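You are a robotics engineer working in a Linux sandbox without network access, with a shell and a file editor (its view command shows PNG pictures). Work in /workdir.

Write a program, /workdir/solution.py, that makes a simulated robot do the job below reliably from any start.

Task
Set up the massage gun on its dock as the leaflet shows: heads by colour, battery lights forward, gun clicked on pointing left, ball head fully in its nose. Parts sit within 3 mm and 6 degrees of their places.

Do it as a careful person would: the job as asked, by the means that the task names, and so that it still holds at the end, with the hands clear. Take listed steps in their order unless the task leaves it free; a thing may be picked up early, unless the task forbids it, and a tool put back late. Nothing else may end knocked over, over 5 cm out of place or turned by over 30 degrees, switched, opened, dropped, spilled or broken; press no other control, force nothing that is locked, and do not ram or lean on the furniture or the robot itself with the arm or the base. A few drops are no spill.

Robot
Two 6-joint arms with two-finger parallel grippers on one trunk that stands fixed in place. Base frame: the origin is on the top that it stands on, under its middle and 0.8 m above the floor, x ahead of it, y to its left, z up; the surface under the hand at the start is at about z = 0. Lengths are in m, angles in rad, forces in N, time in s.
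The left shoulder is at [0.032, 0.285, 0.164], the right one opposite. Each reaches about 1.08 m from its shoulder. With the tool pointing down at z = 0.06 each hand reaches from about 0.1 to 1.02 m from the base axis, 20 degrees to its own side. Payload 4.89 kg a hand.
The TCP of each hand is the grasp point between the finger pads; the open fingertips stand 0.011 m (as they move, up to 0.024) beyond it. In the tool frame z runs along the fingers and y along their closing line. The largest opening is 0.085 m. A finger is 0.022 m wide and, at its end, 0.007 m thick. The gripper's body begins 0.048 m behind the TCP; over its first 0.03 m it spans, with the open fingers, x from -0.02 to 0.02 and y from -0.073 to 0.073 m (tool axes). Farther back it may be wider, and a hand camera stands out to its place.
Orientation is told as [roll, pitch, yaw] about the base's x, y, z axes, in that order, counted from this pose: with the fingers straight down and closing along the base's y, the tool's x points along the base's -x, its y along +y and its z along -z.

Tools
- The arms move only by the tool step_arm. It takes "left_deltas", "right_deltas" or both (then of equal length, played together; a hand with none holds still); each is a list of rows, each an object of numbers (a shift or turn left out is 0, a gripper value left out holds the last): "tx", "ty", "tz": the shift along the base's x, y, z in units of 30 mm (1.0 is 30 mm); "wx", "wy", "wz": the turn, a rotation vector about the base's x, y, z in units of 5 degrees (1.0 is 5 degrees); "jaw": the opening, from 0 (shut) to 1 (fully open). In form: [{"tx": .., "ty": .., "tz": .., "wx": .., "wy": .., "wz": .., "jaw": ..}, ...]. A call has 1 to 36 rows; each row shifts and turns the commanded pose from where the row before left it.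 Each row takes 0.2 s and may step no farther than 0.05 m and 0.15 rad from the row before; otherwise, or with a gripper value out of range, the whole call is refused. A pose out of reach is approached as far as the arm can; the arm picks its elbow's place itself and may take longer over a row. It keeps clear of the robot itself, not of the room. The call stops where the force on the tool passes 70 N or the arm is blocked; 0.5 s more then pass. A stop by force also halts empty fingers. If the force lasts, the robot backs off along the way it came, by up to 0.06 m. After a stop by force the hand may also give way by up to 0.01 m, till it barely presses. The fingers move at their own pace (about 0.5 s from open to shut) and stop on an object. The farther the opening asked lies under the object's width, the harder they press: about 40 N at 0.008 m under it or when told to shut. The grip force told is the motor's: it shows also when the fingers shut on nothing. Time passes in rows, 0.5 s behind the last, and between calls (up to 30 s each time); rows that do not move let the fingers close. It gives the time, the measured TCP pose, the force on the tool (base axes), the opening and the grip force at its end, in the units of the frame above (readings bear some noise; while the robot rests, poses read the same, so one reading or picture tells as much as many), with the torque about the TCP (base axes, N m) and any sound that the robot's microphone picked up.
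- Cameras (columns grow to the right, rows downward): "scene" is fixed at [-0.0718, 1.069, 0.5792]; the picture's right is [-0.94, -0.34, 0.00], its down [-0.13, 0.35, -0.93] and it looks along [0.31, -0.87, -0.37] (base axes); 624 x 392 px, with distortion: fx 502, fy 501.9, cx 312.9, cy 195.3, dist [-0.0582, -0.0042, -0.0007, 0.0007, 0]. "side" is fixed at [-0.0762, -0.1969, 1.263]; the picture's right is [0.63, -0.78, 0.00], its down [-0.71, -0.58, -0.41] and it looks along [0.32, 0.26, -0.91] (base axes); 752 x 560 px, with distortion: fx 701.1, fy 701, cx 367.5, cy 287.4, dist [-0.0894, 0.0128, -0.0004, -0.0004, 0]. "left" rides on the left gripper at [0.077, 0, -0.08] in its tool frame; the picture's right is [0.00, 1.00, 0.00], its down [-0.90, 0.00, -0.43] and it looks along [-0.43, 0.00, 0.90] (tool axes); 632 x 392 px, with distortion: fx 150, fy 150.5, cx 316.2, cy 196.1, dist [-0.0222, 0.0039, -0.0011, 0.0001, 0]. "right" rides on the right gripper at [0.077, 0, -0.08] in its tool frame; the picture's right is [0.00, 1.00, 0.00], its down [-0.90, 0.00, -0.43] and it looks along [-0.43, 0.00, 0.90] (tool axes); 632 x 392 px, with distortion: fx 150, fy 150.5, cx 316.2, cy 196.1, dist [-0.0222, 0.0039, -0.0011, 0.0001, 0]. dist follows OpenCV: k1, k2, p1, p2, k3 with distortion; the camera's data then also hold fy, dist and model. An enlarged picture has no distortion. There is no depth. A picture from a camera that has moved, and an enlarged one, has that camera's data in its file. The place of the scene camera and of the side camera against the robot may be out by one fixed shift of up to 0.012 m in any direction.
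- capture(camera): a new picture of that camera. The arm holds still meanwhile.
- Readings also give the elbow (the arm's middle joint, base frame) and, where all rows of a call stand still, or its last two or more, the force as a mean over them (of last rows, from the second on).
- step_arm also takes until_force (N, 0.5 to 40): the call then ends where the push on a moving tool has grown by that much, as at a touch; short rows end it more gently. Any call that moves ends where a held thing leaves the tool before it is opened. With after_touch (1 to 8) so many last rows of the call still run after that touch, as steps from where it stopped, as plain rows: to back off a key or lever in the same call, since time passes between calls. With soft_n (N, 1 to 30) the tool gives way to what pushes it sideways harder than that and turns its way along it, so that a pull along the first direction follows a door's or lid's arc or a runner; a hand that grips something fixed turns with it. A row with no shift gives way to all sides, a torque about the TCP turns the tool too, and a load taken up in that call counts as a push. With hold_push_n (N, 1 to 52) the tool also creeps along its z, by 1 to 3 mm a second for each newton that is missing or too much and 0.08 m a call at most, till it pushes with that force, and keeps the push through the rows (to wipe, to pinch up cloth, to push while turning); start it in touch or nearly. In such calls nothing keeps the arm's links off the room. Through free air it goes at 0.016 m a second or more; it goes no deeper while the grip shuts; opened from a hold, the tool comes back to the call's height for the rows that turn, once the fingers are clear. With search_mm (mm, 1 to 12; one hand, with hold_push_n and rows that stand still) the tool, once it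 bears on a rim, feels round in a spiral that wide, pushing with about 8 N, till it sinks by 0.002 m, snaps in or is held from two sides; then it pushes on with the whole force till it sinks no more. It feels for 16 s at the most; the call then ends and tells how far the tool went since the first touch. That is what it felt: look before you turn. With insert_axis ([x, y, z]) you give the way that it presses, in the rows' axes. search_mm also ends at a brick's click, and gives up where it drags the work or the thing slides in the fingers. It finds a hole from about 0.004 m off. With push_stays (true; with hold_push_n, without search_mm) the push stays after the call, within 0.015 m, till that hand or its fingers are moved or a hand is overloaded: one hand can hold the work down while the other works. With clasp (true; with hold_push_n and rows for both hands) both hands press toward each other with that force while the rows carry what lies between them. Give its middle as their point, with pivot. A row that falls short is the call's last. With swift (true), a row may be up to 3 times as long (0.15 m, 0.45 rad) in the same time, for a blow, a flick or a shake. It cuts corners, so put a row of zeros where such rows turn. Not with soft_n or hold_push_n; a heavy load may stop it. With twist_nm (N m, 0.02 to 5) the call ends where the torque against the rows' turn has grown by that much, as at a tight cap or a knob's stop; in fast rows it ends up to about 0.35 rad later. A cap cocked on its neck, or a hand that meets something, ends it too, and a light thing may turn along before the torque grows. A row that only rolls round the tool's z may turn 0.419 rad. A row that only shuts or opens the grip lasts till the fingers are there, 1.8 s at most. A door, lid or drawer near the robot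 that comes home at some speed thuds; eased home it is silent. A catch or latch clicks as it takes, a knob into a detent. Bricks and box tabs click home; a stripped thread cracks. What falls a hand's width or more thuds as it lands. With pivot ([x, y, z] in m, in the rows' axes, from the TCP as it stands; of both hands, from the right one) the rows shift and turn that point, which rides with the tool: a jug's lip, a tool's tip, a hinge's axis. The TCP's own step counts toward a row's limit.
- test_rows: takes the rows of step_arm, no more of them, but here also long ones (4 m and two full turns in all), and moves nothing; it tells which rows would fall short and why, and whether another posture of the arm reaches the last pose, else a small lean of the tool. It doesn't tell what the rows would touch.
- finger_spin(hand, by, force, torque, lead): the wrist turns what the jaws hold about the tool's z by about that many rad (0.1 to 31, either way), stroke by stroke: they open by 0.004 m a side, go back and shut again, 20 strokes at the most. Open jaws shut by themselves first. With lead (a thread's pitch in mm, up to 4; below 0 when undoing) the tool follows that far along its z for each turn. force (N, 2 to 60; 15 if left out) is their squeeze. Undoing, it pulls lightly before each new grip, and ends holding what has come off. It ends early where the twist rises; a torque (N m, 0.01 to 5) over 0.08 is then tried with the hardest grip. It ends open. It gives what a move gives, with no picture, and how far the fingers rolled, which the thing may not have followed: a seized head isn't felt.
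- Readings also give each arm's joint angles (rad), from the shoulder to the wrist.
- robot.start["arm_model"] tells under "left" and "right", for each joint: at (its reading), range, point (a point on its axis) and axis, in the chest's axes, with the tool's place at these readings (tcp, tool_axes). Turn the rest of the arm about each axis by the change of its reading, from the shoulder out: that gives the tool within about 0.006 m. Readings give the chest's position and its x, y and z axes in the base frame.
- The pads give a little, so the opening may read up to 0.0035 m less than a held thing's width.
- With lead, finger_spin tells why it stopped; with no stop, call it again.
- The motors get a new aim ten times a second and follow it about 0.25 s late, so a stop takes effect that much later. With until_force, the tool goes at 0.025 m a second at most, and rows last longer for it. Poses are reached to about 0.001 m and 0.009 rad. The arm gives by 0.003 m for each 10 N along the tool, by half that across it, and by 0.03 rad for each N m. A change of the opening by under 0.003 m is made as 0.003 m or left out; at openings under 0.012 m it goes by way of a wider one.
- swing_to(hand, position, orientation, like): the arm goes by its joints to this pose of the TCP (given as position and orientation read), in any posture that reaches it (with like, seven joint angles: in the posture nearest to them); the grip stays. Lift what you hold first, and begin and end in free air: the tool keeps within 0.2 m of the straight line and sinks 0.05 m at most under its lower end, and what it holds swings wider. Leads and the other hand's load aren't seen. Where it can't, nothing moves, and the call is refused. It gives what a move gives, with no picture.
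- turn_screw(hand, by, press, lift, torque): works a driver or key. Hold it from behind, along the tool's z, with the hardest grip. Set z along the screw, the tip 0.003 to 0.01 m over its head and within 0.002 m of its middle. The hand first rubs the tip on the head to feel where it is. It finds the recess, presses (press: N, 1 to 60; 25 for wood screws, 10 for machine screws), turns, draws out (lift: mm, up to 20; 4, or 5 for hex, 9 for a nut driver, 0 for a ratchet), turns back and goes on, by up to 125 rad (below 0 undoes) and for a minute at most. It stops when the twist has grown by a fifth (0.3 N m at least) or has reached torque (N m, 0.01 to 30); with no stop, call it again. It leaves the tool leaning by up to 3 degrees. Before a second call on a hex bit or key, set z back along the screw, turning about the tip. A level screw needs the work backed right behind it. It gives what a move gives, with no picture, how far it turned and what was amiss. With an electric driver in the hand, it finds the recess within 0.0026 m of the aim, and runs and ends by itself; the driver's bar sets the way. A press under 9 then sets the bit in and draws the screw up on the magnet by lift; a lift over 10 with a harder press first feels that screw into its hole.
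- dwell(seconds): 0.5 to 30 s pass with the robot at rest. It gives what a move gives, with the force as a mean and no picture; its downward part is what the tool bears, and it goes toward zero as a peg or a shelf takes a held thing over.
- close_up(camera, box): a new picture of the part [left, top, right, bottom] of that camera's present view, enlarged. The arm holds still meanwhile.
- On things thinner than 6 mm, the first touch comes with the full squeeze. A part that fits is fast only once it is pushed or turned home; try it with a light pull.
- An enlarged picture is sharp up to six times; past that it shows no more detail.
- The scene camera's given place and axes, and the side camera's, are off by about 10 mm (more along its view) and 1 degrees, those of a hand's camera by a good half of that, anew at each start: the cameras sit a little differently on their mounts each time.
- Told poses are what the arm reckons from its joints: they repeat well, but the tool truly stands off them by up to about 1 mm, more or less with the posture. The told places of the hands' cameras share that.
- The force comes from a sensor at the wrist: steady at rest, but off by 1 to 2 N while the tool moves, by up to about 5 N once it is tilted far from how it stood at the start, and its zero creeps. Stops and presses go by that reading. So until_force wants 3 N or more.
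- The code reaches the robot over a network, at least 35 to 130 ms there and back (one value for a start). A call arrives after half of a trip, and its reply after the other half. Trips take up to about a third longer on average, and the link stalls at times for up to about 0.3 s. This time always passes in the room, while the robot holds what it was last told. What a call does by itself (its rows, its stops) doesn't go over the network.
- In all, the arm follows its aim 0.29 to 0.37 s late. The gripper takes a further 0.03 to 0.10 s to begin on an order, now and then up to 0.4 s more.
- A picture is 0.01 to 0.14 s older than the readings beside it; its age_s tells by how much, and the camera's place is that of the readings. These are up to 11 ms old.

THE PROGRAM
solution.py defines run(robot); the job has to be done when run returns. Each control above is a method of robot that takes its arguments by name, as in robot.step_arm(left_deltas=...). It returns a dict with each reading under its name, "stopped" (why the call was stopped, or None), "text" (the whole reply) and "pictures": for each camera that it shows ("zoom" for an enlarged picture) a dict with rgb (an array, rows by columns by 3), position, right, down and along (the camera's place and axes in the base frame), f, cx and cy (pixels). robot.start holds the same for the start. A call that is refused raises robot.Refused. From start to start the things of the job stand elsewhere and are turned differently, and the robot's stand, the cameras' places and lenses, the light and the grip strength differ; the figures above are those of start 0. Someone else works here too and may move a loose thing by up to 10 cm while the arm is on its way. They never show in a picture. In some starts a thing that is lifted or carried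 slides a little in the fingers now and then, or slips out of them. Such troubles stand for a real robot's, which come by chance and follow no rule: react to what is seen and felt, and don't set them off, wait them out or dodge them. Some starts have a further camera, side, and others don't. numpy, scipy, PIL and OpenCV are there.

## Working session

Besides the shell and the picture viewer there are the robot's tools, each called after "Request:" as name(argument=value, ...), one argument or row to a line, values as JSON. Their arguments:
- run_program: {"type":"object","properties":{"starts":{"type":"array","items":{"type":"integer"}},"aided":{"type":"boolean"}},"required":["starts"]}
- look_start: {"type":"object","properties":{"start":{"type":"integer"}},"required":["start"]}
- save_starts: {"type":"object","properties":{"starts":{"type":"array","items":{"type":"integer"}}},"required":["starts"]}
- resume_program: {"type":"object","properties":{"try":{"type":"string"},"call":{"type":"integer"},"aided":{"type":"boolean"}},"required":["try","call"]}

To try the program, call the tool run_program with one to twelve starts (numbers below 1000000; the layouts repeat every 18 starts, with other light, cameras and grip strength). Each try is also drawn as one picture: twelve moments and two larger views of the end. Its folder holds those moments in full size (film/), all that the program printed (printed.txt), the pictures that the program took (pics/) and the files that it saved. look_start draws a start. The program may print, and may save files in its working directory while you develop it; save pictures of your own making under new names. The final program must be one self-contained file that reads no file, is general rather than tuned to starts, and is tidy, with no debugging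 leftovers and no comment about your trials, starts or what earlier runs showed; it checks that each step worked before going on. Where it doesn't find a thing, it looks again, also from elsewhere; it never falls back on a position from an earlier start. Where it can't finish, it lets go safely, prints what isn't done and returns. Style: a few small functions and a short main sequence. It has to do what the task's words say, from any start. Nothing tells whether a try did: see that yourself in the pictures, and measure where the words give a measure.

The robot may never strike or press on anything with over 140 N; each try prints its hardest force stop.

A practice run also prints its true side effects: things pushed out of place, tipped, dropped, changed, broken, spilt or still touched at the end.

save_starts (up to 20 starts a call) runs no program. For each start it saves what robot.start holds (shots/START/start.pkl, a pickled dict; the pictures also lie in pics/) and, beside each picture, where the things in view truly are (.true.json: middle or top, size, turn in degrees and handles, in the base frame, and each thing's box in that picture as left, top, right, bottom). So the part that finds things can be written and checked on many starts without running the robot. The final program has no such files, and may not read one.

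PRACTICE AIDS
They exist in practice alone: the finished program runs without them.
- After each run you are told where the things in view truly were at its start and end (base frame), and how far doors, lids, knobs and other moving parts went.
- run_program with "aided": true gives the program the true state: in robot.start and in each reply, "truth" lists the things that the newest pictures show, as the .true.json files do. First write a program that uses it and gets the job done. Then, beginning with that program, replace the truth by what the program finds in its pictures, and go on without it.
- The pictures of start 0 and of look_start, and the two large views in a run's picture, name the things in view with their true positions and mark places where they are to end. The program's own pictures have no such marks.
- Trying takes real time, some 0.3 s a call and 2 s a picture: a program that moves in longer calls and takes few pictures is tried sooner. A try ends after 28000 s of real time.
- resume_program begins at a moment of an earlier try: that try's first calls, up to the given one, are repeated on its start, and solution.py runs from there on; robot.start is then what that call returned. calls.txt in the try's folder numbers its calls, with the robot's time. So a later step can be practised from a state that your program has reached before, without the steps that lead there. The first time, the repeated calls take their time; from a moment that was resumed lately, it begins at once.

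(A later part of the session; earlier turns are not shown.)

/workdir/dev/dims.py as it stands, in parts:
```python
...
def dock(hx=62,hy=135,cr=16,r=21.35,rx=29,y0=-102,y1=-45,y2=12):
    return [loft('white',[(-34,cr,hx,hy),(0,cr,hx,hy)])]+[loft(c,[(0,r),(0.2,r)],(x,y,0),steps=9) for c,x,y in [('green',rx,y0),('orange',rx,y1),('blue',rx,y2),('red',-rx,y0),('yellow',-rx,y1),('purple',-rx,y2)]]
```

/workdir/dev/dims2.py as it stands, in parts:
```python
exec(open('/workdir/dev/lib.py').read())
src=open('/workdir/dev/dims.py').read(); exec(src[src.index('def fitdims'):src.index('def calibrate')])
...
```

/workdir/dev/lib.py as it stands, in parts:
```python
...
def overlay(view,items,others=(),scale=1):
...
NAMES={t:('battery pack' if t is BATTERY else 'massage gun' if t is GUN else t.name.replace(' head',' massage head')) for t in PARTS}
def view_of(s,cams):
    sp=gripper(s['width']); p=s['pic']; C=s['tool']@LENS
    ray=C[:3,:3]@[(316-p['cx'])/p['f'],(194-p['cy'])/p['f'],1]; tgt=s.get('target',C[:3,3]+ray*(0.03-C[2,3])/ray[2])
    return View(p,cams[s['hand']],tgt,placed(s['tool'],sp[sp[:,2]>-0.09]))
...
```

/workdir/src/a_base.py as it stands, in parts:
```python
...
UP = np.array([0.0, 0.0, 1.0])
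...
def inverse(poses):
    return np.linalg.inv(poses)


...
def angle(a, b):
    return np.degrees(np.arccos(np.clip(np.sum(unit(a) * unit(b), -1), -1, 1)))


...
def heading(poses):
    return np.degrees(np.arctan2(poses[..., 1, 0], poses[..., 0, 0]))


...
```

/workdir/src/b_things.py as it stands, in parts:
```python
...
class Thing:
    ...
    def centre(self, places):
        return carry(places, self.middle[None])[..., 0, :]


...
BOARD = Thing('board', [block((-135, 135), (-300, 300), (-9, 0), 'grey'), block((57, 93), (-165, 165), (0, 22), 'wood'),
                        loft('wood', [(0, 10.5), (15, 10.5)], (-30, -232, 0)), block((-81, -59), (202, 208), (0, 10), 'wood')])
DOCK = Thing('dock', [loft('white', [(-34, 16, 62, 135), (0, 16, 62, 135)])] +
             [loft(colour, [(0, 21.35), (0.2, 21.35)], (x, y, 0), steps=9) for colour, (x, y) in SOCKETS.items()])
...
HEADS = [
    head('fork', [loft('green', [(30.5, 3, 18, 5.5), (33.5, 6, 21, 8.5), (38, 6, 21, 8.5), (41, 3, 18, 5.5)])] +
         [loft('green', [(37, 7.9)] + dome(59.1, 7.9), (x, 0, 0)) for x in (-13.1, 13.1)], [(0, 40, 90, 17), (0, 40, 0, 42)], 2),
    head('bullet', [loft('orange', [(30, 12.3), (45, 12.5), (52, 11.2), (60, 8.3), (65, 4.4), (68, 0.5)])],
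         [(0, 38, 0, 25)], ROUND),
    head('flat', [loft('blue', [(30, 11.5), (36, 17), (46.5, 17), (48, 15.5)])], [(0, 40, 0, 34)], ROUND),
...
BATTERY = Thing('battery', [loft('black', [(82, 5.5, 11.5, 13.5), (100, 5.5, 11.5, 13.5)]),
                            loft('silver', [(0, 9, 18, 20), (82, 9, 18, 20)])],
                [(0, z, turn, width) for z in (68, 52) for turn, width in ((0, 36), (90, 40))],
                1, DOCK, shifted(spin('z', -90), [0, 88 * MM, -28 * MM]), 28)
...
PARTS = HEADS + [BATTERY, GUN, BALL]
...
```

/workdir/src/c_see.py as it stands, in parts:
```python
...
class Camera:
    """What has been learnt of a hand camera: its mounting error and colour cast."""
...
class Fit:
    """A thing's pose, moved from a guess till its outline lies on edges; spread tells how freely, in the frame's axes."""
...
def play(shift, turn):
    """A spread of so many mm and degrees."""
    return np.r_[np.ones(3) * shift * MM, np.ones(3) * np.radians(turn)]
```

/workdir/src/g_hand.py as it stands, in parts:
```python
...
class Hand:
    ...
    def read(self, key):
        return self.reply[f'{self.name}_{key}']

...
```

View /workdir/runs/017_start4/film.png

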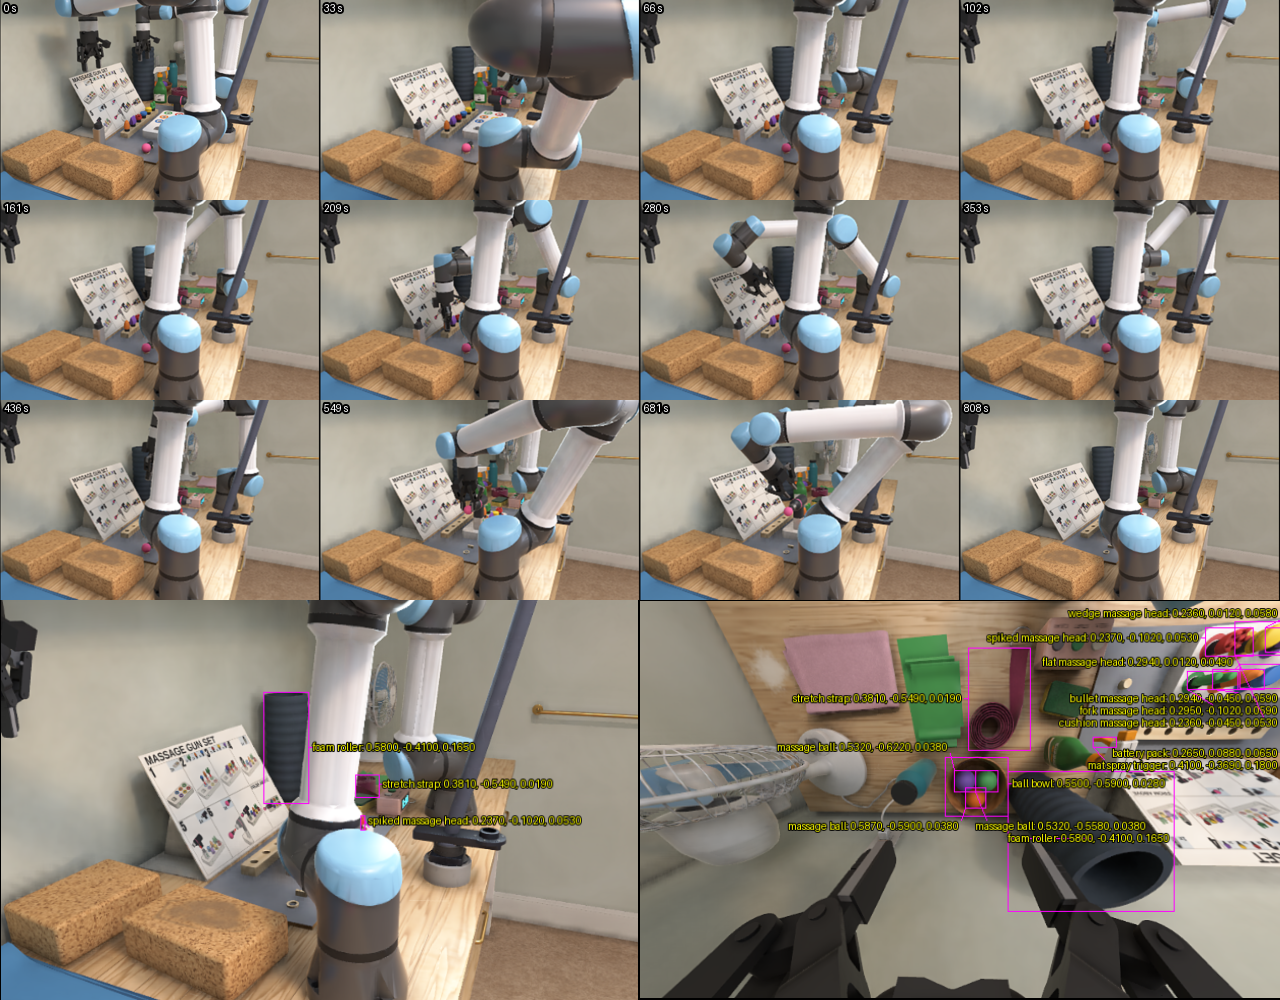

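```bash
cd /workdir; for r in 010 011 012; do echo "== $r"; tail -40 runs/${r}_start4/printed.txt | cut -c1-200; done; cat dev/exp2.py dev/exp3.py dev/exp_head.py; ls start0 start0/pics shots/4 shots/4/pics; cat start0/pics/000_side.true.json 2>/dev/null | head -50
```

```text
== 010
  c [0.2658, 0.0872, 0.1875] [0.0, 0.0, -1.569] F [-0.42, 0.23, -3.17] M [-0.04, -0.04, 0.01] w 0.0476 None {} []
  c [0.2655, 0.0872, 0.1855] [0.0, 0.0, -1.569] F [-0.42, 0.17, -2.94] M [-0.04, -0.05, 0.01] w 0.0476 None {} []
  c [0.2656, 0.0873, 0.1837] [0.0, 0.002, -1.569] F [-0.33, 0.32, -2.63] M [0.03, -0.08, 0.0] w 0.0476 None {} []
  c [0.2657, 0.0874, 0.1818] [0.0, 0.0, -1.569] F [-0.21, 0.52, -3.3] M [-0.02, -0.06, 0.0] w 0.0476 None {} []
  c [0.2657, 0.0875, 0.1799] [0.0, 0.0, -1.569] F [-0.15, 0.26, -3.19] M [0.02, -0.05, 0.01] w 0.0476 None {} []
  c [0.2658, 0.0875, 0.178] [0.0, 0.0, -1.569] F [-0.24, 0.48, -3.33] M [-0.01, -0.07, 0.02] w 0.0476 None {} []
  c [0.2657, 0.0874, 0.1755] [0.0, 0.0, -1.569] F [-0.23, 0.25, -3.52] M [0.0, -0.05, 0.01] w 0.0476 None {} []
  c [0.2658, 0.0876, 0.1736] [0.0, 0.0, -1.569] F [-0.12, 0.14, -3.44] M [0.07, -0.02, 0.0] w 0.0476 None {} []
  c [0.2657, 0.0878, 0.1714] [0.0, 0.0, -1.569] F [-0.25, 0.11, -3.45] M [0.03, -0.07, 0.02] w 0.0476 None {} []
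  c [0.2657, 0.0879, 0.1698] [0.002, 0.0, -1.569] F [-0.13, 0.39, -2.66] M [0.05, -0.09, 0.01] w 0.0476 None {} []
  c [0.2658, 0.088, 0.1697] [0.002, 0.0, -1.569] F [-0.26, 0.17, 2.22] M [-0.01, 0.0, 0.01] w 0.0476 None {} []
  c [0.2654, 0.088, 0.1697] [0.003, 0.0, -1.569] F [0.67, 0.4, 7.2] M [-0.05, -0.04, 0.02] w 0.0476 None {} []
  c [0.2659, 0.0878, 0.1696] [0.0, 0.002, -1.569] F [-1.09, 0.67, 11.97] M [-0.07, 0.03, 0.02] w 0.0476 None {} []
  c [0.2658, 0.0881, 0.1695] [0.002, 0.002, -1.569] F [0.24, -0.62, 16.42] M [-0.17, 0.04, 0.01] w 0.0476 None {} []
  c [0.266, 0.0879, 0.1695] [0.002, 0.003, -1.569] F [-0.28, 0.26, 20.51] M [-0.23, 0.09, 0.02] w 0.0476 None {} []
  c [0.2663, 0.0881, 0.1694] [0.002, 0.003, -1.569] F [-0.73, -0.85, 24.93] M [-0.14, 0.27, 0.02] w 0.0476 None {} []
  c [0.2665, 0.0883, 0.1694] [0.002, 0.005, -1.569] F [-1.55, -0.64, 27.84] M [-0.17, 0.2, 0.02] w 0.0476 None {} []
  c [0.2663, 0.0886, 0.1685] [0.0, 0.005, -1.569] F [-2.99, -1.63, 32.15] M [-0.11, 0.16, -0.01] w 0.0476 None {'heard': 'snap'} ['heard: snap']
  c [0.2663, 0.0889, 0.1684] [0.001, 0.007, -1.569] F [-3.0, -2.12, 35.03] M [-0.12, 0.2, -0.01] w 0.0476 None {} []
  c [0.2662, 0.089, 0.1683] [0.005, 0.011, -1.569] F [-3.33, -2.41, 39.46] M [-0.05, 0.06, -0.01] w 0.0476 None {} []
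   truth [('battery pack', [0.266, 0.088, 0.065], -90.0, 0), ('ball massage head', [0.25, 0.231, 0.029], -91.0, 90), ('massage gun', [0.266, 0.1, 0.141], -90.0, 0), ('charging dock', [0.265, 0.0, 0.02
  c [0.266, 0.0889, 0.1683] [0.007, 0.012, -1.569] F [-0.77, -1.0, 32.76] M [0.05, -0.06, 0.01] w 0.0476 None {} []
  c [0.2659, 0.0889, 0.1683] [0.009, 0.012, -1.569] F [-0.5, -0.18, 25.95] M [0.09, -0.13, 0.01] w 0.0476 None {} []
  c [0.2661, 0.0889, 0.1683] [0.007, 0.012, -1.569] F [-0.7, 0.51, 19.09] M [0.22, -0.17, 0.01] w 0.0476 None {} []
  c [0.2661, 0.0887, 0.1683] [0.007, 0.012, -1.569] F [-0.17, 1.63, 11.85] M [0.3, -0.16, 0.02] w 0.0476 None {} []
  c [0.2661, 0.0886, 0.1684] [0.007, 0.014, -1.567] F [0.53, 2.93, 4.84] M [0.34, -0.25, 0.04] w 0.0476 None {} []
  c [0.266, 0.0882, 0.1684] [0.007, 0.014, -1.569] F [1.13, 3.82, -0.49] M [0.34, -0.33, -0.01] w 0.0476 None {} []
  c [0.2654, 0.0878, 0.169] [0.004, 0.016, -1.569] F [0.5, 3.94, -6.51] M [0.56, -0.29, -0.02] w 0.0476 None {} []
  c [0.2654, 0.0884, 0.1727] [0.004, 0.01, -1.569] F [0.36, 2.68, -6.31] M [0.37, -0.19, -0.03] w 0.0476 None {} []
   truth [('battery pack', [0.265, 0.087, 0.069], -90.0, 0), ('ball massage head', [0.25, 0.231, 0.029], -90.0, 90), ('massage gun', [0.265, 0.099, 0.145], -90.0, 0), ('charging dock', [0.265, 0.0, 0.
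  c [0.2651, 0.0879, 0.1702] [0.005, 0.014, -1.569] F [0.82, 3.6, -4.14] M [0.45, -0.21, -0.02] w 0.0476 None {} []
  c [0.2653, 0.0877, 0.1685] [0.002, 0.014, -1.569] F [0.29, 4.28, -2.41] M [0.3, -0.15, -0.02] w 0.0476 None {} []
  c [0.2656, 0.0884, 0.1683] [0.004, 0.009, -1.569] F [-0.85, 1.12, 4.91] M [0.19, -0.12, -0.01] w 0.0476 None {} []
off right [0.265 0.088 0.165] (-90, 0, 0) [-0.0005 -0.0002 -0.0032] [-0.009  0.004 -0.002] None
   truth [('battery pack', [0.265, 0.087, 0.065], -90.0, 0), ('ball massage head', [0.25, 0.231, 0.029], -90.0, 90), ('massage gun', [0.265, 0.099, 0.141], -90.0, 0), ('charging dock', [0.265, 0.0, 0.
grip [0.2504, 0.2452, 0.0394] [0.0, 0.0, -1.569] F [-0.37, -0.11, 0.53] M [0.05, -0.01, -0.01] w 0.0357 None {} []
   truth [('battery pack', [0.265, 0.087, 0.065], -90.0, 0), ('ball massage head', [0.251, 0.231, 0.161], -162.0, 89), ('massage gun', [0.265, 0.099, 0.141], -90.0, 0), ('charging dock', [0.265, 0.0, 
   truth [('battery pack', [0.265, 0.087, 0.065], -90.0, 0), ('ball massage head', [0.266, 0.205, 0.161], -163.0, 89), ('massage gun', [0.265, 0.099, 0.141], -90.0, 0), ('charging dock', [0.265, 0.0, 
== 011
  c [0.266, 0.2127, 0.1709] [0.0, 0.0, -1.569] F [-0.32, 0.31, -0.83] M [-0.07, -0.03, -0.02] w 0.0357 None {} []
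  c [0.2657, 0.2108, 0.1717] [0.0, 0.0, -1.569] F [0.02, -0.24, -1.05] M [0.04, -0.01, -0.02] w 0.0357 None {} []
  c [0.2654, 0.2087, 0.1714] [0.0, 0.0, -1.569] F [0.11, 0.18, -0.58] M [0.0, 0.01, -0.02] w 0.0357 None {} []
  c [0.2654, 0.2065, 0.1714] [0.0, 0.0, -1.569] F [-0.16, -0.06, -0.5] M [0.06, -0.03, 0.0] w 0.0357 None {} []
   truth [('battery pack', [0.265, 0.087, 0.065], -90.0, 0), ('ball massage head', [0.266, 0.192, 0.161], -162.0, 89), ('massage gun', [0.265, 0.099, 0.141], -90.0, 0), ('charging dock', [0.265, 0.0, 
  c [0.2648, 0.2049, 0.1713] [0.0, 0.0, -1.569] F [-0.25, -0.11, -0.27] M [0.06, -0.02, -0.01] w 0.0357 None {} []
  c [0.2659, 0.2032, 0.1711] [0.0, 0.0, -1.569] F [-0.55, 0.09, -0.27] M [-0.01, -0.02, -0.02] w 0.0357 None {} []
  c [0.2656, 0.2009, 0.1709] [0.0, 0.0, -1.569] F [0.39, -0.23, -0.28] M [0.07, 0.07, -0.01] w 0.0357 None {} []
  c [0.2653, 0.1987, 0.1709] [0.0, 0.0, -1.569] F [-0.35, -0.17, -0.42] M [0.04, -0.04, -0.01] w 0.0357 None {} []
   truth [('battery pack', [0.265, 0.087, 0.065], -90.0, 0), ('ball massage head', [0.266, 0.184, 0.161], -161.0, 89), ('massage gun', [0.265, 0.099, 0.141], -90.0, 0), ('charging dock', [0.265, 0.0, 
  c [0.2655, 0.1962, 0.171] [0.0, 0.0, -1.569] F [-0.13, 0.04, -0.74] M [-0.05, 0.03, 0.0] w 0.0357 None {} []
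  c [0.2658, 0.1952, 0.171] [0.0, 0.0, -1.569] F [-0.11, 0.04, -0.31] M [0.02, 0.03, -0.02] w 0.0357 None {} []
  c [0.2656, 0.1927, 0.171] [0.0, 0.0, -1.569] F [-0.24, 0.06, 0.0] M [-0.02, 0.0, 0.0] w 0.0357 None {} []
  c [0.2655, 0.191, 0.1712] [0.0, 0.0, -1.569] F [0.05, 1.01, 0.22] M [-0.01, 0.06, -0.01] w 0.0357 None {} []
   truth [('battery pack', [0.265, 0.087, 0.065], -90.0, 0), ('ball massage head', [0.266, 0.177, 0.161], -169.0, 90), ('massage gun', [0.265, 0.099, 0.141], -90.0, 0), ('charging dock', [0.265, 0.0, 
  c [0.2656, 0.1894, 0.1721] [0.002, 0.0, -1.569] F [-0.45, 3.62, 2.13] M [0.02, 0.04, -0.03] w 0.0357 None {} []
  c [0.2659, 0.188, 0.1733] [0.002, 0.0, -1.569] F [-0.99, 5.36, 4.89] M [-0.09, 0.0, -0.03] w 0.0357 None {} []
  c [0.2664, 0.186, 0.1742] [0.002, 0.003, -1.569] F [-1.86, 7.41, 5.82] M [0.0, 0.0, -0.03] w 0.0357 None {} []
  c [0.2662, 0.1853, 0.1747] [0.003, 0.008, -1.569] F [-2.05, 11.8, 9.6] M [0.17, 0.02, -0.05] w 0.0357 None {} []
   truth [('battery pack', [0.265, 0.085, 0.066], -90.0, 3), ('ball massage head', [0.266, 0.171, 0.165], 155.0, 91), ('massage gun', [0.266, 0.093, 0.142], -90.0, 3), ('charging dock', [0.265, -0.001
  c [0.2664, 0.1844, 0.175] [0.003, 0.01, -1.569] F [-1.73, 15.6, 10.25] M [0.1, 0.03, -0.05] w 0.0357 None {} []
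  c [0.2663, 0.1836, 0.1757] [0.005, 0.014, -1.569] F [-1.43, 20.69, 13.38] M [0.17, 0.04, -0.05] w 0.0357 None {} []
  c [0.2669, 0.1823, 0.176] [0.005, 0.014, -1.569] F [-1.67, 22.75, 15.74] M [0.23, 0.1, -0.06] w 0.0357 None {} []
  c [0.2665, 0.1801, 0.1762] [0.005, 0.014, -1.569] F [-1.11, 22.27, 14.83] M [0.33, 0.07, -0.06] w 0.0357 None {} []
   truth [('battery pack', [0.266, 0.082, 0.066], -90.0, 4), ('ball massage head', [0.267, 0.166, 0.166], 175.0, 90), ('massage gun', [0.266, 0.089, 0.143], -90.0, 4), ('charging dock', [0.265, -0.004
  c [0.2662, 0.1768, 0.1757] [0.005, 0.011, -1.567] F [-0.19, 17.37, 12.62] M [0.16, -0.04, -0.01] w 0.0357 None {} []
  c [0.2663, 0.1746, 0.1754] [0.003, 0.01, -1.569] F [-1.05, 16.69, 11.24] M [0.17, -0.05, -0.04] w 0.0357 None {} []
  c [0.2663, 0.1726, 0.1754] [0.003, 0.01, -1.569] F [-0.87, 15.93, 10.88] M [0.19, -0.08, -0.02] w 0.0357 None {} []
  c [0.2662, 0.1709, 0.1755] [0.003, 0.01, -1.569] F [-0.46, 16.39, 11.02] M [0.14, 0.03, -0.02] w 0.0357 None {} []
   truth [('battery pack', [0.266, 0.072, 0.066], -90.0, 3), ('ball massage head', [0.267, 0.157, 0.166], 166.0, 91), ('massage gun', [0.266, 0.079, 0.143], -90.0, 3), ('charging dock', [0.266, -0.014
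  c [0.2662, 0.1716, 0.1747] [0.004, 0.004, -1.569] F [-0.72, 9.65, 9.23] M [0.11, -0.09, -0.02] w 0.0357 None {} []
  c [0.2662, 0.1734, 0.1732] [0.002, 0.0, -1.569] F [-0.21, 3.4, 4.69] M [0.03, -0.01, 0.0] w 0.0357 None {} []
  c [0.2654, 0.176, 0.1714] [0.002, 0.0, -1.569] F [0.06, 1.18, 1.24] M [0.04, -0.07, 0.01] w 0.0357 None {} []
  c [0.2657, 0.1786, 0.1705] [0.0, 0.003, -1.569] F [-0.89, -1.03, -2.0] M [0.2, -0.16, -0.01] w 0.0357 None {} []
  c [0.2653, 0.182, 0.1713] [0.0, 0.002, -1.569] F [-0.17, -1.25, -1.76] M [0.19, -0.01, -0.02] w 0.0357 None {} []
  c [0.2654, 0.185, 0.1713] [0.002, 0.0, -1.569] F [0.1, -0.19, -0.34] M [0.08, 0.01, -0.01] w 0.0357 None {} []
   truth [('battery pack', [0.265, 0.074, 0.065], -90.0, 0), ('ball massage head', [0.266, 0.171, 0.161], 176.0, 90), ('massage gun', [0.265, 0.086, 0.141], -90.0, 0), ('charging dock', [0.266, -0.014
== 012
hold [0.2657, 0.0647, 0.1666] [0.0, -0.442, 1.572] F [-1.37, 0.77, 2.11] M [-0.12, -0.14, -0.01] w 0.0476 None {} []
  c [0.2654, 0.1942, 0.1711] [0.0, 0.0, -1.569] F [0.32, -0.51, -0.56] M [0.09, 0.02, -0.01] w 0.0357 None {} []
  c [0.2654, 0.1917, 0.1709] [0.0, 0.0, -1.569] F [0.04, 0.4, 0.1] M [-0.04, 0.05, -0.01] w 0.0357 None {} []
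  c [0.2659, 0.1912, 0.171] [0.0, 0.0, -1.569] F [-0.31, 3.6, 0.35] M [-0.06, 0.03, -0.01] w 0.0357 None {} []
  c [0.2657, 0.1905, 0.1713] [0.002, 0.005, -1.567] F [-1.27, 9.02, 1.26] M [0.08, -0.08, 0.04] w 0.0357 None {} []
     other [0.2658, 0.0636, 0.1665] [0.002, -0.447, 1.569] F [-0.01, -3.35, 1.89] M [0.19, -0.07, -0.08] w 0.0476 None {} []
   truth [('battery pack', [0.265, 0.087, 0.065], -90.0, 0), ('ball massage head', [0.266, 0.176, 0.161], -170.0, 90), ('massage gun', [0.266, 0.098, 0.141], -90.0, 0), ('charging dock', [0.265, 0.0, 
  c [0.2658, 0.1899, 0.1719] [0.002, 0.01, -1.567] F [-1.53, 14.9, 2.48] M [0.11, -0.04, 0.03] w 0.0357 None {} []
  c [0.2663, 0.1893, 0.1724] [0.002, 0.014, -1.567] F [-2.32, 19.51, 4.78] M [0.11, -0.01, 0.01] w 0.0357 None {} []
  c [0.2661, 0.1883, 0.1729] [0.002, 0.018, -1.567] F [-2.1, 23.69, 4.99] M [0.24, -0.02, 0.0] w 0.0357 None {} []
  c [0.2658, 0.1875, 0.1735] [0.004, 0.021, -1.567] F [-1.34, 29.57, 7.7] M [0.3, -0.06, 0.02] w 0.0357 None {} []
     other [0.2661, 0.0608, 0.1663] [0.0, -0.448, 1.57] F [-0.96, -14.17, 2.59] M [0.26, -0.2, -0.06] w 0.0476 None {} []
   truth [('battery pack', [0.265, 0.086, 0.065], -90.0, 2), ('ball massage head', [0.266, 0.173, 0.163], -143.0, 89), ('massage gun', [0.266, 0.096, 0.142], -90.0, 2), ('charging dock', [0.265, -0.00
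  c [0.266, 0.1864, 0.1743] [0.004, 0.023, -1.571] F [-1.39, 33.94, 9.87] M [0.37, -0.01, 0.07] w 0.0357 None {} []
  c [0.2665, 0.1857, 0.1748] [0.004, 0.025, -1.573] F [-2.76, 37.42, 11.3] M [0.41, -0.08, 0.0] w 0.0357 None {} []
  c [0.2665, 0.1834, 0.1747] [0.004, 0.026, -1.574] F [-1.81, 39.61, 11.92] M [0.41, -0.05, -0.02] w 0.0357 None {} []
  c [0.2666, 0.1819, 0.1743] [0.004, 0.026, -1.574] F [-1.45, 39.92, 12.16] M [0.34, -0.02, -0.01] w 0.0357 None {} []
     other [0.2662, 0.0587, 0.1665] [0.0, -0.441, 1.569] F [-0.66, -22.98, 3.09] M [0.15, -0.2, -0.06] w 0.0476 None {} []
   truth [('battery pack', [0.266, 0.085, 0.066], -90.0, 2), ('ball massage head', [0.266, 0.171, 0.165], -131.0, 88), ('massage gun', [0.266, 0.094, 0.142], -90.0, 2), ('charging dock', [0.265, -0.00
  c [0.2664, 0.1797, 0.1741] [0.004, 0.026, -1.574] F [-1.38, 40.04, 11.19] M [0.46, 0.01, -0.02] w 0.0357 None {} []
  c [0.2661, 0.1784, 0.1739] [0.004, 0.026, -1.572] F [-0.95, 39.82, 10.72] M [0.43, -0.07, -0.01] w 0.0357 None {} []
  c [0.2661, 0.1764, 0.1738] [0.004, 0.026, -1.572] F [-0.94, 40.63, 9.32] M [0.44, -0.11, -0.01] w 0.0357 None {} []
  c [0.2661, 0.1744, 0.1734] [0.004, 0.026, -1.572] F [-0.72, 41.15, 9.21] M [0.33, -0.07, -0.02] w 0.0357 None {} []
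     other [0.266, 0.0572, 0.1664] [0.0, -0.44, 1.57] F [-0.92, -28.04, 3.61] M [0.13, -0.2, 0.01] w 0.0476 None {} []
   truth [('battery pack', [0.266, 0.084, 0.066], -90.0, 3), ('ball massage head', [0.266, 0.169, 0.166], -127.0, 87), ('massage gun', [0.266, 0.092, 0.142], -90.0, 3), ('charging dock', [0.265, -0.00
  c [0.266, 0.1753, 0.1726] [0.004, 0.019, -1.573] F [0.22, 29.92, 5.04] M [0.22, 0.03, 0.03] w 0.0357 None {} []
  c [0.2658, 0.1768, 0.1715] [0.004, 0.012, -1.573] F [0.76, 17.74, 1.5] M [0.29, -0.09, 0.08] w 0.0357 None {} []
  c [0.2658, 0.1783, 0.1708] [0.002, 0.005, -1.573] F [1.22, 8.37, -1.6] M [0.16, 0.03, 0.08] w 0.0357 None {} []
  c [0.2655, 0.1806, 0.1704] [0.001, 0.002, -1.574] F [0.07, 0.22, -2.68] M [0.17, -0.06, 0.0] w 0.0357 None {} []
  c [0.265, 0.1838, 0.1711] [0.001, 0.002, -1.576] F [-0.03, -1.38, -2.13] M [0.16, -0.03, -0.01] w 0.0357 None {} []
  c [0.2655, 0.188, 0.1708] [0.001, 0.0, -1.576] F [0.14, -0.91, -0.81] M [0.13, -0.01, -0.01] w 0.0357 None {} []
  c [0.2658, 0.1927, 0.1708] [0.001, 0.0, -1.576] F [-0.39, -0.76, -0.47] M [0.14, -0.08, -0.01] w 0.0357 None {} []
  c [0.2656, 0.1964, 0.1714] [0.001, 0.0, -1.576] F [0.16, -0.71, -0.83] M [0.11, 0.0, -0.01] w 0.0357 None {} []
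  c [0.2653, 0.2002, 0.1712] [0.001, 0.0, -1.576] F [-0.38, -0.98, -0.79] M [0.17, -0.05, -0.02] w 0.0357 None {} []
   truth [('battery pack', [0.266, 0.086, 0.065], -90.0, 0), ('ball massage head', [0.266, 0.195, 0.163], -127.0, 87), ('massage gun', [0.266, 0.098, 0.141], -90.0, 0), ('charging dock', [0.265, -0.00
    h='right'; G=('massage gun','battery pack','charging dock','ball massage head')
    go(h,[0.265,0.088,0.190],(-90,0,0))
    creep(h,[0,0,-0.002],20,50)
    truth(h,[0.265,0.088,0.15],*G)
    creep(h,[0,0,0.003],8,70)
    truth(h,[0.265,0.088,0.15],*G)
    creep(h,[0,0,-0.003],3,10)
    go(h,d.cmd[h][:3],(-90,0,0),jaw=0.8); go(h,[0.265,0.088,0.26],(-90,0,0)); truth(h,[0.265,0.088,0.15],*G)
    go(h,[0.35,-0.3,0.3],(0,0,0)); go(h,[0.4,-0.6,0.36])
    h='left'
    go(h,[0.25,0.245,0.25],(-90,0,0),jaw=0.65); go(h,[0.25,0.245,0.04],(-90,0,0)); go(h,[0.25,0.245,0.04],(-90,0,0),jaw=26/85); rep('grip',h)
    go(h,[0.25,0.245,0.172],(-90,0,0)); truth(h,[0.25,0.2,0.16],*G)
    go(h,[0.265,0.22,0.172],(-90,0,0)); truth(h,[0.265,0.17,0.16],*G)
    d.save()
    G=('massage gun','battery pack','charging dock','ball massage head')
    h='right'
    go(h,[0.35,-0.3,0.32],(0,0,0),jaw=0.8); go(h,[0.265,-0.05,0.28],(90,25,0)); go(h,[0.265,0.04,0.22],(90,25,0)); go(h,[0.265,0.065,0.167],(90,25,0)); go(h,[0.265,0.065,0.167],(90,25,0),jaw=0.3); rep('hold',h)
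    h='left'
    d.cmd[h][:3]=[0.265,0.22,0.172]
    go(h,[0.265,0.2145,0.172],(-90,0,0)); go(h,[0.265,0.196,0.172],(-90,0,0))
    for k in range(4):
        creep(h,[0,-0.002,0],4,45); rep('     other','right')
        truth(h,[0.265,0.12,0.12],*G)
        if np.linalg.norm(d.r[h+'_contact_force'])>45: break
    creep(h,[0,0.004,0],9,70)
    truth(h,[0.265,0.12,0.12],*G)
    d.save()
def run(robot):
    d=Dev(robot)
    for hh in ('left','right'): d.cmd[hh][3]=np.degrees(d.r[hh+'_orientation'][2])
    def go(h,p,a=(0,0,0),**k):
        d.move(h,p,a,quiet=True,**k)
        P,R=d.pose(h); e=np.array(p)-P; w=Rot.from_matrix(ori(*a)@R.T).as_rotvec()
        if np.linalg.norm(e)>0.002 or np.linalg.norm(w)>0.02: print('off',h,p,a,e.round(4),w.round(3),d.r['stopped'])
    def rep(tag,h):
        r=d.r; print(tag,r[h+'_position'],r[h+'_orientation'],'F',r.get(h+'_mean force',r[h+'_contact_force']),'M',r[h+'_moment'],'w',r[h+'_width'],r['stopped'],{k:r[k] for k in r if k not in robot.start and 'mean force' not in k and 'joints allow' not in k},[l for l in r['text'].split('\n') if not l.startswith(('left','right','clock','chest'))])
    def truth(h,c,*keys):
        d.snap(h,c,0.08,keys[0])
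        print('   truth',[(t['name'],t['centre'],t['yaw'],t['tilt']) for t in d.shots[-1]['truth'] if t['name'] in keys])
    def creep(h,vec,n,fmax=50):
        vec=np.array(vec,float)
        for k in range(n):
            d.r=robot.step_arm(**{h+'_deltas':[dict(zip(['tx','ty','tz'],[v/0.03 for v in vec])),{},{}]}); d.cmd[h][:3]+=vec
            rep('  c',h)
            if np.linalg.norm(d.r[h+'_contact_force'])>fmax or d.r['stopped']: break
shots/4:
pics
start.pkl

shots/4/pics:
000_left.json
000_left.png
000_left.true.json
000_right.json
000_right.png
000_right.true.json
000_scene.json
000_scene.png
000_scene.true.json
000_side.json
000_side.png
000_side.true.json

start0:
pics

start0/pics:
000_left.json
000_left.png
000_right.json
000_right.png
000_scene.json
000_scene.png
000_side.json
000_side.png
```

View /workdir/start0/pics/000_side.png

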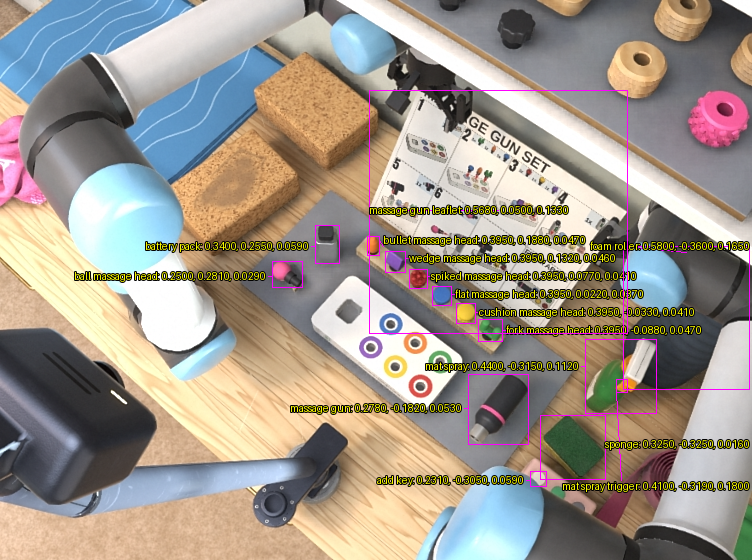

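```bash
cd /workdir; df -h . | tail -1; du -sh runs/017_start4/pics; sed -n 86,124p runs/017_start4/log.txt | cut -c1-200; cat dev/lib.py; ls runs/017_start4/pics | head -6
```

```text
/dev/vda        252G  2.3G   79G   3% /
43M	runs/017_start4/pics
[191 494s]   confirm dock True [189, 191] share 0.99 vis 2199 err [-1.0, 0.6, 0.2] tilt 0.1/0 dyaw -0.0
[191 494s]   confirm battery True [189, 191] share 0.89 vis 552 err [-0.7, 1.2, -0.4] tilt 0.4/0 dyaw 0.2
[191 494s]   inspected battery seated [0.3, -1.0, -0.5] tilt 0.3 yaw 0.3 | true [0.264, 0.087, 0.065] -90.0 0
[191 495s] == MOVE gun right cost 1.1 w 48 lean 0/0 from [0.277, -0.231, 0.053] to [0.264, 0.1, 0.141] cam [-0.0, 1.0, 0.0]
[194 500s]   confirm gun True [194] share 0.86 vis 589 err [-0.5, 0.5, 0.1] tilt 0.5/0 dyaw 0.1
[199 505s]   feel short 0.9 off [-0.8, -0.5, 0.1] F [-0.1, 0.0, -0.1]
[201 510s]   picked w 0.0476 grip 36.6
[203 517s]   gauge [203] shares [0.66, 0.43] vis 705 tip shift [-2.3, -1.2, -0.4] rot [0.2, -0.3, 0.4] err [-1.0, 0.2, 0.6] tilt 0.7/0 dyaw -0.2
[204 518s]   confirm dock True [204] share 0.89 vis 162 err [-0.9, 0.3, 0.2] tilt 0.1/0 dyaw 0.0
[207 531s]    reply right stopped in row 24 (right hand): the force on the tool changed by as mu None F [-1.3, -0.4, -2.4] at [0.265, 0.0892, 0.1694] w 0.0476
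[207 531s]   feel short 6.6 off [0.1, -0.3, 6.5] F [-1.3, -0.4, -2.4]
[213 545s]   confirm dock True [211, 213] share 0.98 vis 1562 err [-1.2, 0.8, 0.2] tilt 0.1/0 dyaw 0.0
[213 545s]   confirm gun True [211, 213] share 0.82 vis 1110 err [-1.3, 1.1, 0.8] tilt 0.2/0 dyaw -0.9
[213 545s]   inspected gun seated [-0.5, 0.5, 2.2] tilt 0.6 yaw -0.2 | true [0.265, 0.1, 0.142] -89.0 0
[213 545s] == PRESS
[216 561s]    reply right stopped in row 19 (right hand): the force on the tool changed by as mu None F [0.0, 0.6, 0.4] at [0.2633, 0.0887, 0.2107] w 0.0
[216 561s]   feel short 6.3 off [-0.2, 0.1, 6.3] F [0.0, 0.6, 0.4]
[221 580s]    reply right None snap F [-2.2, -2.8, 29.4] at [0.2636, 0.0895, 0.2089] w 0.0
[224 586s]   pressed, clicked True
[228 596s]   confirm dock True [226, 228] share 0.99 vis 1577 err [-1.0, 0.7, 0.0] tilt 0.1/0 dyaw -0.0
[228 597s]   confirm gun True [226, 228] share 0.79 vis 1110 err [-1.3, 1.2, 0.4] tilt 0.4/0 dyaw -0.4
[228 597s]   inspected gun seated [-0.9, 0.2, 0.9] tilt 0.5 yaw 0.4 | true [0.265, 0.1, 0.141] -89.0 0
[228 597s] == MOVE ball head left cost 5.7 w 36 lean 13/0 from [0.25, 0.231, 0.03] to [0.263, 0.179, 0.162] cam [-0.0, 1.0, 0.0]
[232 609s]   confirm ball head True [232] share 0.90 vis 202 err [-0.2, -0.2, 0.4] tilt 89.6/90
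[235 612s]   feel short 0.2 off [0.0, -0.1, 0.2] F [-0.1, -1.6, 1.3]
[237 617s]   picked w 0.0361 grip 38.1
[239 621s]   gauge [239] shares [0.79, 0.6] vis 189 tip shift [-0.1, 0.4, 0.5] rot [-0.0, -0.0, -0.2] err [-0.4, 0.3, 0.7] tilt 89.6/90
[240 622s]   confirm dock True [240] share 0.95 vis 159 err [-0.4, -0.9, 0.0] tilt 0.1/0 dyaw -0.1
[241 623s]   confirm gun True [241] share 0.52 vis 422 err [-0.6, -0.7, 0.7] tilt 0.5/0 dyaw -0.7
[243 635s]    reply left stopped in row 27 (left hand): the force on the tool changed by as muc None F [-0.6, 0.6, -0.5] at [0.2635, 0.1886, 0.1826] w 0.0361
[243 635s]   feel short 7.7 off [-0.2, 7.7, 0.5] F [-0.6, 0.6, -0.5]
[244 638s]   feel short 0.5 off [0.3, -0.0, -0.3] F [-0.6, 0.4, -0.3]
[251 654s]   confirm dock True [248, 251] share 0.98 vis 1030 err [-0.6, -0.3, 0.6] tilt 0.1/0 dyaw -0.0
[251 655s]   confirm ball head True [248, 251] share 0.96 vis 337 err [-0.7, 0.2, 0.1] tilt 95.7/96
[251 655s]   inspected ball head NOT SEATED [-0.5, -0.3, 1.8] tilt 6.3 yaw -2.2 | true [0.264, 0.179, 0.159] 159.0 96
[251 655s] == MOVE ball head left cost 0.7 w 36 lean 6/1 from [0.263, 0.179, 0.159] to [0.264, 0.178, 0.163] cam [0.0, -1.0, -0.0]
[254 662s]   confirm ball head True [254] share 0.98 vis 122 err [-0.8, 0.3, 0.1] tilt 95.7/96
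[257 666s]   feel short 1.1 off [0.3, 0.6, -1.0] F [-0.3, -0.6, 0.2]
[259 671s]   picked w 0.0357 grip 33.0
import sys,pickle,glob,time
sys.path.insert(0,'/workdir/dev')
exec(''.join(open(f).read() for f in sorted(glob.glob('/workdir/src/*.py'))))
from montage import grid
np.set_printoptions(suppress=True,linewidth=170,precision=4)
def tool_of(pos,ori): return pose(pos,Rotation.from_euler('xyz',ori).as_matrix())@DOWN
def overlay(view,items,others=(),scale=1):
    im=(view.raw[...,::-1]*255).astype(np.uint8).copy()
    if scale!=1: im=cv2.resize(im,None,fx=scale,fy=scale,interpolation=cv2.INTER_CUBIC)
    for solids,place in items:
        m=Match(solids,place,view,others,0.8)
        if not len(m.points): continue
        uv=(view.project(carry(place,m.points))+0.5)*scale-0.5; ok=(m.strength>0.25)&(abs(m.misfit(place))<0.6+0.6/m.scale)
        for p,o in zip(uv,ok): cv2.circle(im,tuple((p*16).astype(int)),14,(255,255,0) if o else (0,0,255),-1,cv2.LINE_AA,4)
    return im
NAMES={t:('battery pack' if t is BATTERY else 'massage gun' if t is GUN else t.name.replace(' head',' massage head')) for t in PARTS}
def view_of(s,cams):
    sp=gripper(s['width']); p=s['pic']; C=s['tool']@LENS
    ray=C[:3,:3]@[(316-p['cx'])/p['f'],(194-p['cy'])/p['f'],1]; tgt=s.get('target',C[:3,3]+ray*(0.03-C[2,3])/ray[2])
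    return View(p,cams[s['hand']],tgt,placed(s['tool'],sp[sp[:,2]>-0.09]))
def true_place(t,thing):
    """pose from truth (yaw,tilt) is ambiguous when tilted; gives centre only"""
    return np.array(t['centre'])
def load_survey(f):
    D=pickle.load(open(f,'rb')); cams=dict(left=Camera(),right=Camera()); S=D['shots']
    l,r,dock,board=pickle.load(open(f.replace('survey','cal'),'rb')); cams['left'].__dict__.update(l); cams['right'].__dict__.update(r)
    return D,[view_of(s,cams) for s in S],dock,pose([*board[:2,3],0.009])@spin('z',heading(board))
def true_pose(th,tr):
    """for gun and battery: upright, or gun on its left side"""
    if th is GUN and tr['tilt']>45: R=spin('z',tr['yaw'])@spin('x',float(__import__('os').environ.get('SG',1))*86)
    else: R=spin('z',tr['yaw'])
    return shifted(R,np.array(tr['centre'])-th.centre(R))
def search_points(dock,board,step=6):
    pts=carry(board,np.mgrid[-200:170:step,-420:420:step,0:110:step].reshape(3,-1).T*MM)
    others=[(s,dock) for s in DOCK.solids[:1]]+[(BOARD.solids[1],board)]
    return pts[np.all([s.distance(carry(inverse(p),pts))>0.006 for s,p in others],0)],others
000_left.json
000_left.png
000_right.json
000_right.png
000_scene.json
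000_scene.png
```

```bash
cd /workdir; cat >> dev/lib.py <<'E'
THINGS={t.name:t for t in PARTS+[DOCK,BOARD]}; NAMES[DOCK]='charging dock'
def replay(run,no):
    """view, places, truth of a logged picture"""
    s=pickle.load(open(glob.glob('/workdir/runs/%s*/view_%d.pkl'%(run,no))[0],'rb')); cam=Camera(); cam.__dict__.update(s['cam'])
    s['pic']['rgb']=cv2.imdecode(s['png'],1); v=view_of(s,{s['hand']:cam}); v.s=s
    v.places={THINGS[k]:p for k,p in s['state']['places'].items()}; v.truth={t:s['truth'].get(n) for t,n in NAMES.items()}
    return v
def solids_of(places,*without): return [(s,p) for t,p in places.items() if t not in without for s in t.solids]
E
cat > /tmp/a.py <<'E'
exec(open('/workdir/dev/lib.py').read())
for nos in ([275,277],[301,303],[367,369]):
    V=[replay('017',n) for n in nos]; P=V[-1].places; dock=Fit(DOCK,P[DOCK],V,solids_of(P,DOCK),play((4,4,.3),(.05,.05,2))).place
    for t in HEADS+[BATTERY]:
        seat=dock@t.seat; out=[]
        for sp in (play(3,6),play(3,(0.05,0.05,6))):
            f=Fit(t,seat,V,solids_of(P,t),sp); out.append('%s tilt %.1f yaw %.1f sh %.2f'%(((t.centre(f.place)-t.centre(seat))*1000).round(1),angle(f.place[:3,2],UP),heading(inverse(seat)@f.place),f.share))
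        print(t.name[:6],*out,sep=' | ')
    ims=[overlay(v,[(t.solids,dock@t.seat) for t in HEADS],solids_of(P,*HEADS),2) for v in V]
cv2.imwrite('/workdir/view/a.png',np.vstack(ims)); print(ims[0].shape)
E
python3 /tmp/a.py
```

```text
fork h | [ 0.3  0.6 -0.6] tilt 0.5 yaw -0.3 sh 0.84 | [ 0.3  0.5 -0.6] tilt 0.1 yaw -0.3 sh 0.85
bullet | [-0.3  0.9 -0.5] tilt 4.2 yaw -0.6 sh 0.72 | [ 0.3  0.4 -0.6] tilt 0.1 yaw 0.1 sh 0.71
flat h | [-0.5  0.  -0.7] tilt 0.6 yaw 0.1 sh 0.81 | [-0.7  0.  -0.8] tilt 0.1 yaw -0.0 sh 0.82
spiked | [-0.7  0.9 -0.5] tilt 2.2 yaw 0.2 sh 0.84 | [-0.5  0.4 -0.5] tilt 0.1 yaw 0.1 sh 0.85
cushio | [ 0.1 -0.3 -1.6] tilt 1.4 yaw -1.0 sh 0.83 | [ 0.5 -0.6 -1.8] tilt 0.1 yaw -0.0 sh 0.83
wedge  | [-0.8  0.3  0.7] tilt 1.9 yaw -0.4 sh 0.79 | [-0.5 -0.1 -0.6] tilt 0.1 yaw -0.9 sh 0.77
batter | [-0.7  0.3 -0.1] tilt 0.9 yaw -0.6 sh 0.88 | [-0.7  0.3 -0.1] tilt 0.1 yaw -0.7 sh 0.87
fork h | [ 0.5  0.8 -0.4] tilt 0.4 yaw -0.2 sh 0.83 | [ 0.4  0.7 -0.4] tilt 0.1 yaw -0.3 sh 0.83
bullet | [-0.1  0.6 -0.1] tilt 4.3 yaw 0.1 sh 0.76 | [ 0.2 -0.3 -0.5] tilt 0.1 yaw -0.4 sh 0.67
flat h | [-0.7  0.2 -0.7] tilt 0.4 yaw 0.0 sh 0.75 | [-0.6  0.2 -0.7] tilt 0.1 yaw -0.2 sh 0.75
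spiked | [-0.5  0.9 -0.6] tilt 2.5 yaw -0.6 sh 0.75 | [-0.4  0.3 -0.6] tilt 0.1 yaw 0.4 sh 0.76
cushio | [ 0.5 -0.4 -1.6] tilt 0.5 yaw -0.7 sh 0.73 | [ 0.4 -0.5 -1.6] tilt 0.1 yaw -1.0 sh 0.73
wedge  | [-0.3 -1.   0.3] tilt 3.0 yaw -1.1 sh 0.67 | [-0.3 -0.4 -1. ] tilt 0.1 yaw -0.7 sh 0.68
batter | [-0.5 -0.2  0.2] tilt 0.4 yaw -2.1 sh 0.87 | [-0.4 -0.   0.3] tilt 0.1 yaw -1.5 sh 0.88
fork h | [ 0.1  0.7 -0.6] tilt 0.9 yaw -0.4 sh 0.86 | [ 0.2  0.6 -0.6] tilt 0.1 yaw -0.4 sh 0.86
bullet | [-0.2 -0.  -0.2] tilt 2.7 yaw -0.1 sh 0.76 | [-0.  -0.6 -0. ] tilt 0.1 yaw 0.8 sh 0.79
flat h | [-0.4  0.1 -0.7] tilt 0.8 yaw -0.0 sh 0.79 | [-0.7  0.1 -0.7] tilt 0.1 yaw -0.0 sh 0.80
spiked | [-0.3  1.3 -0.6] tilt 2.7 yaw -0.8 sh 0.84 | [ 0.2  0.7 -0.6] tilt 0.1 yaw 0.1 sh 0.84
cushio | [ 0.2 -0.3 -1.6] tilt 1.5 yaw -0.8 sh 0.82 | [ 0.6 -0.7 -1.8] tilt 0.1 yaw 0.2 sh 0.84
wedge  | [-0.8  0.2  0.8] tilt 1.8 yaw -0.4 sh 0.77 | [-0.4 -0.1 -0.6] tilt 0.1 yaw -0.8 sh 0.76
batter | [-0.5  0.1 -0. ] tilt 0.7 yaw 0.1 sh 0.85 | [-0.6  0.1  0. ] tilt 0.1 yaw 0.0 sh 0.89
(778, 1264, 3)
```

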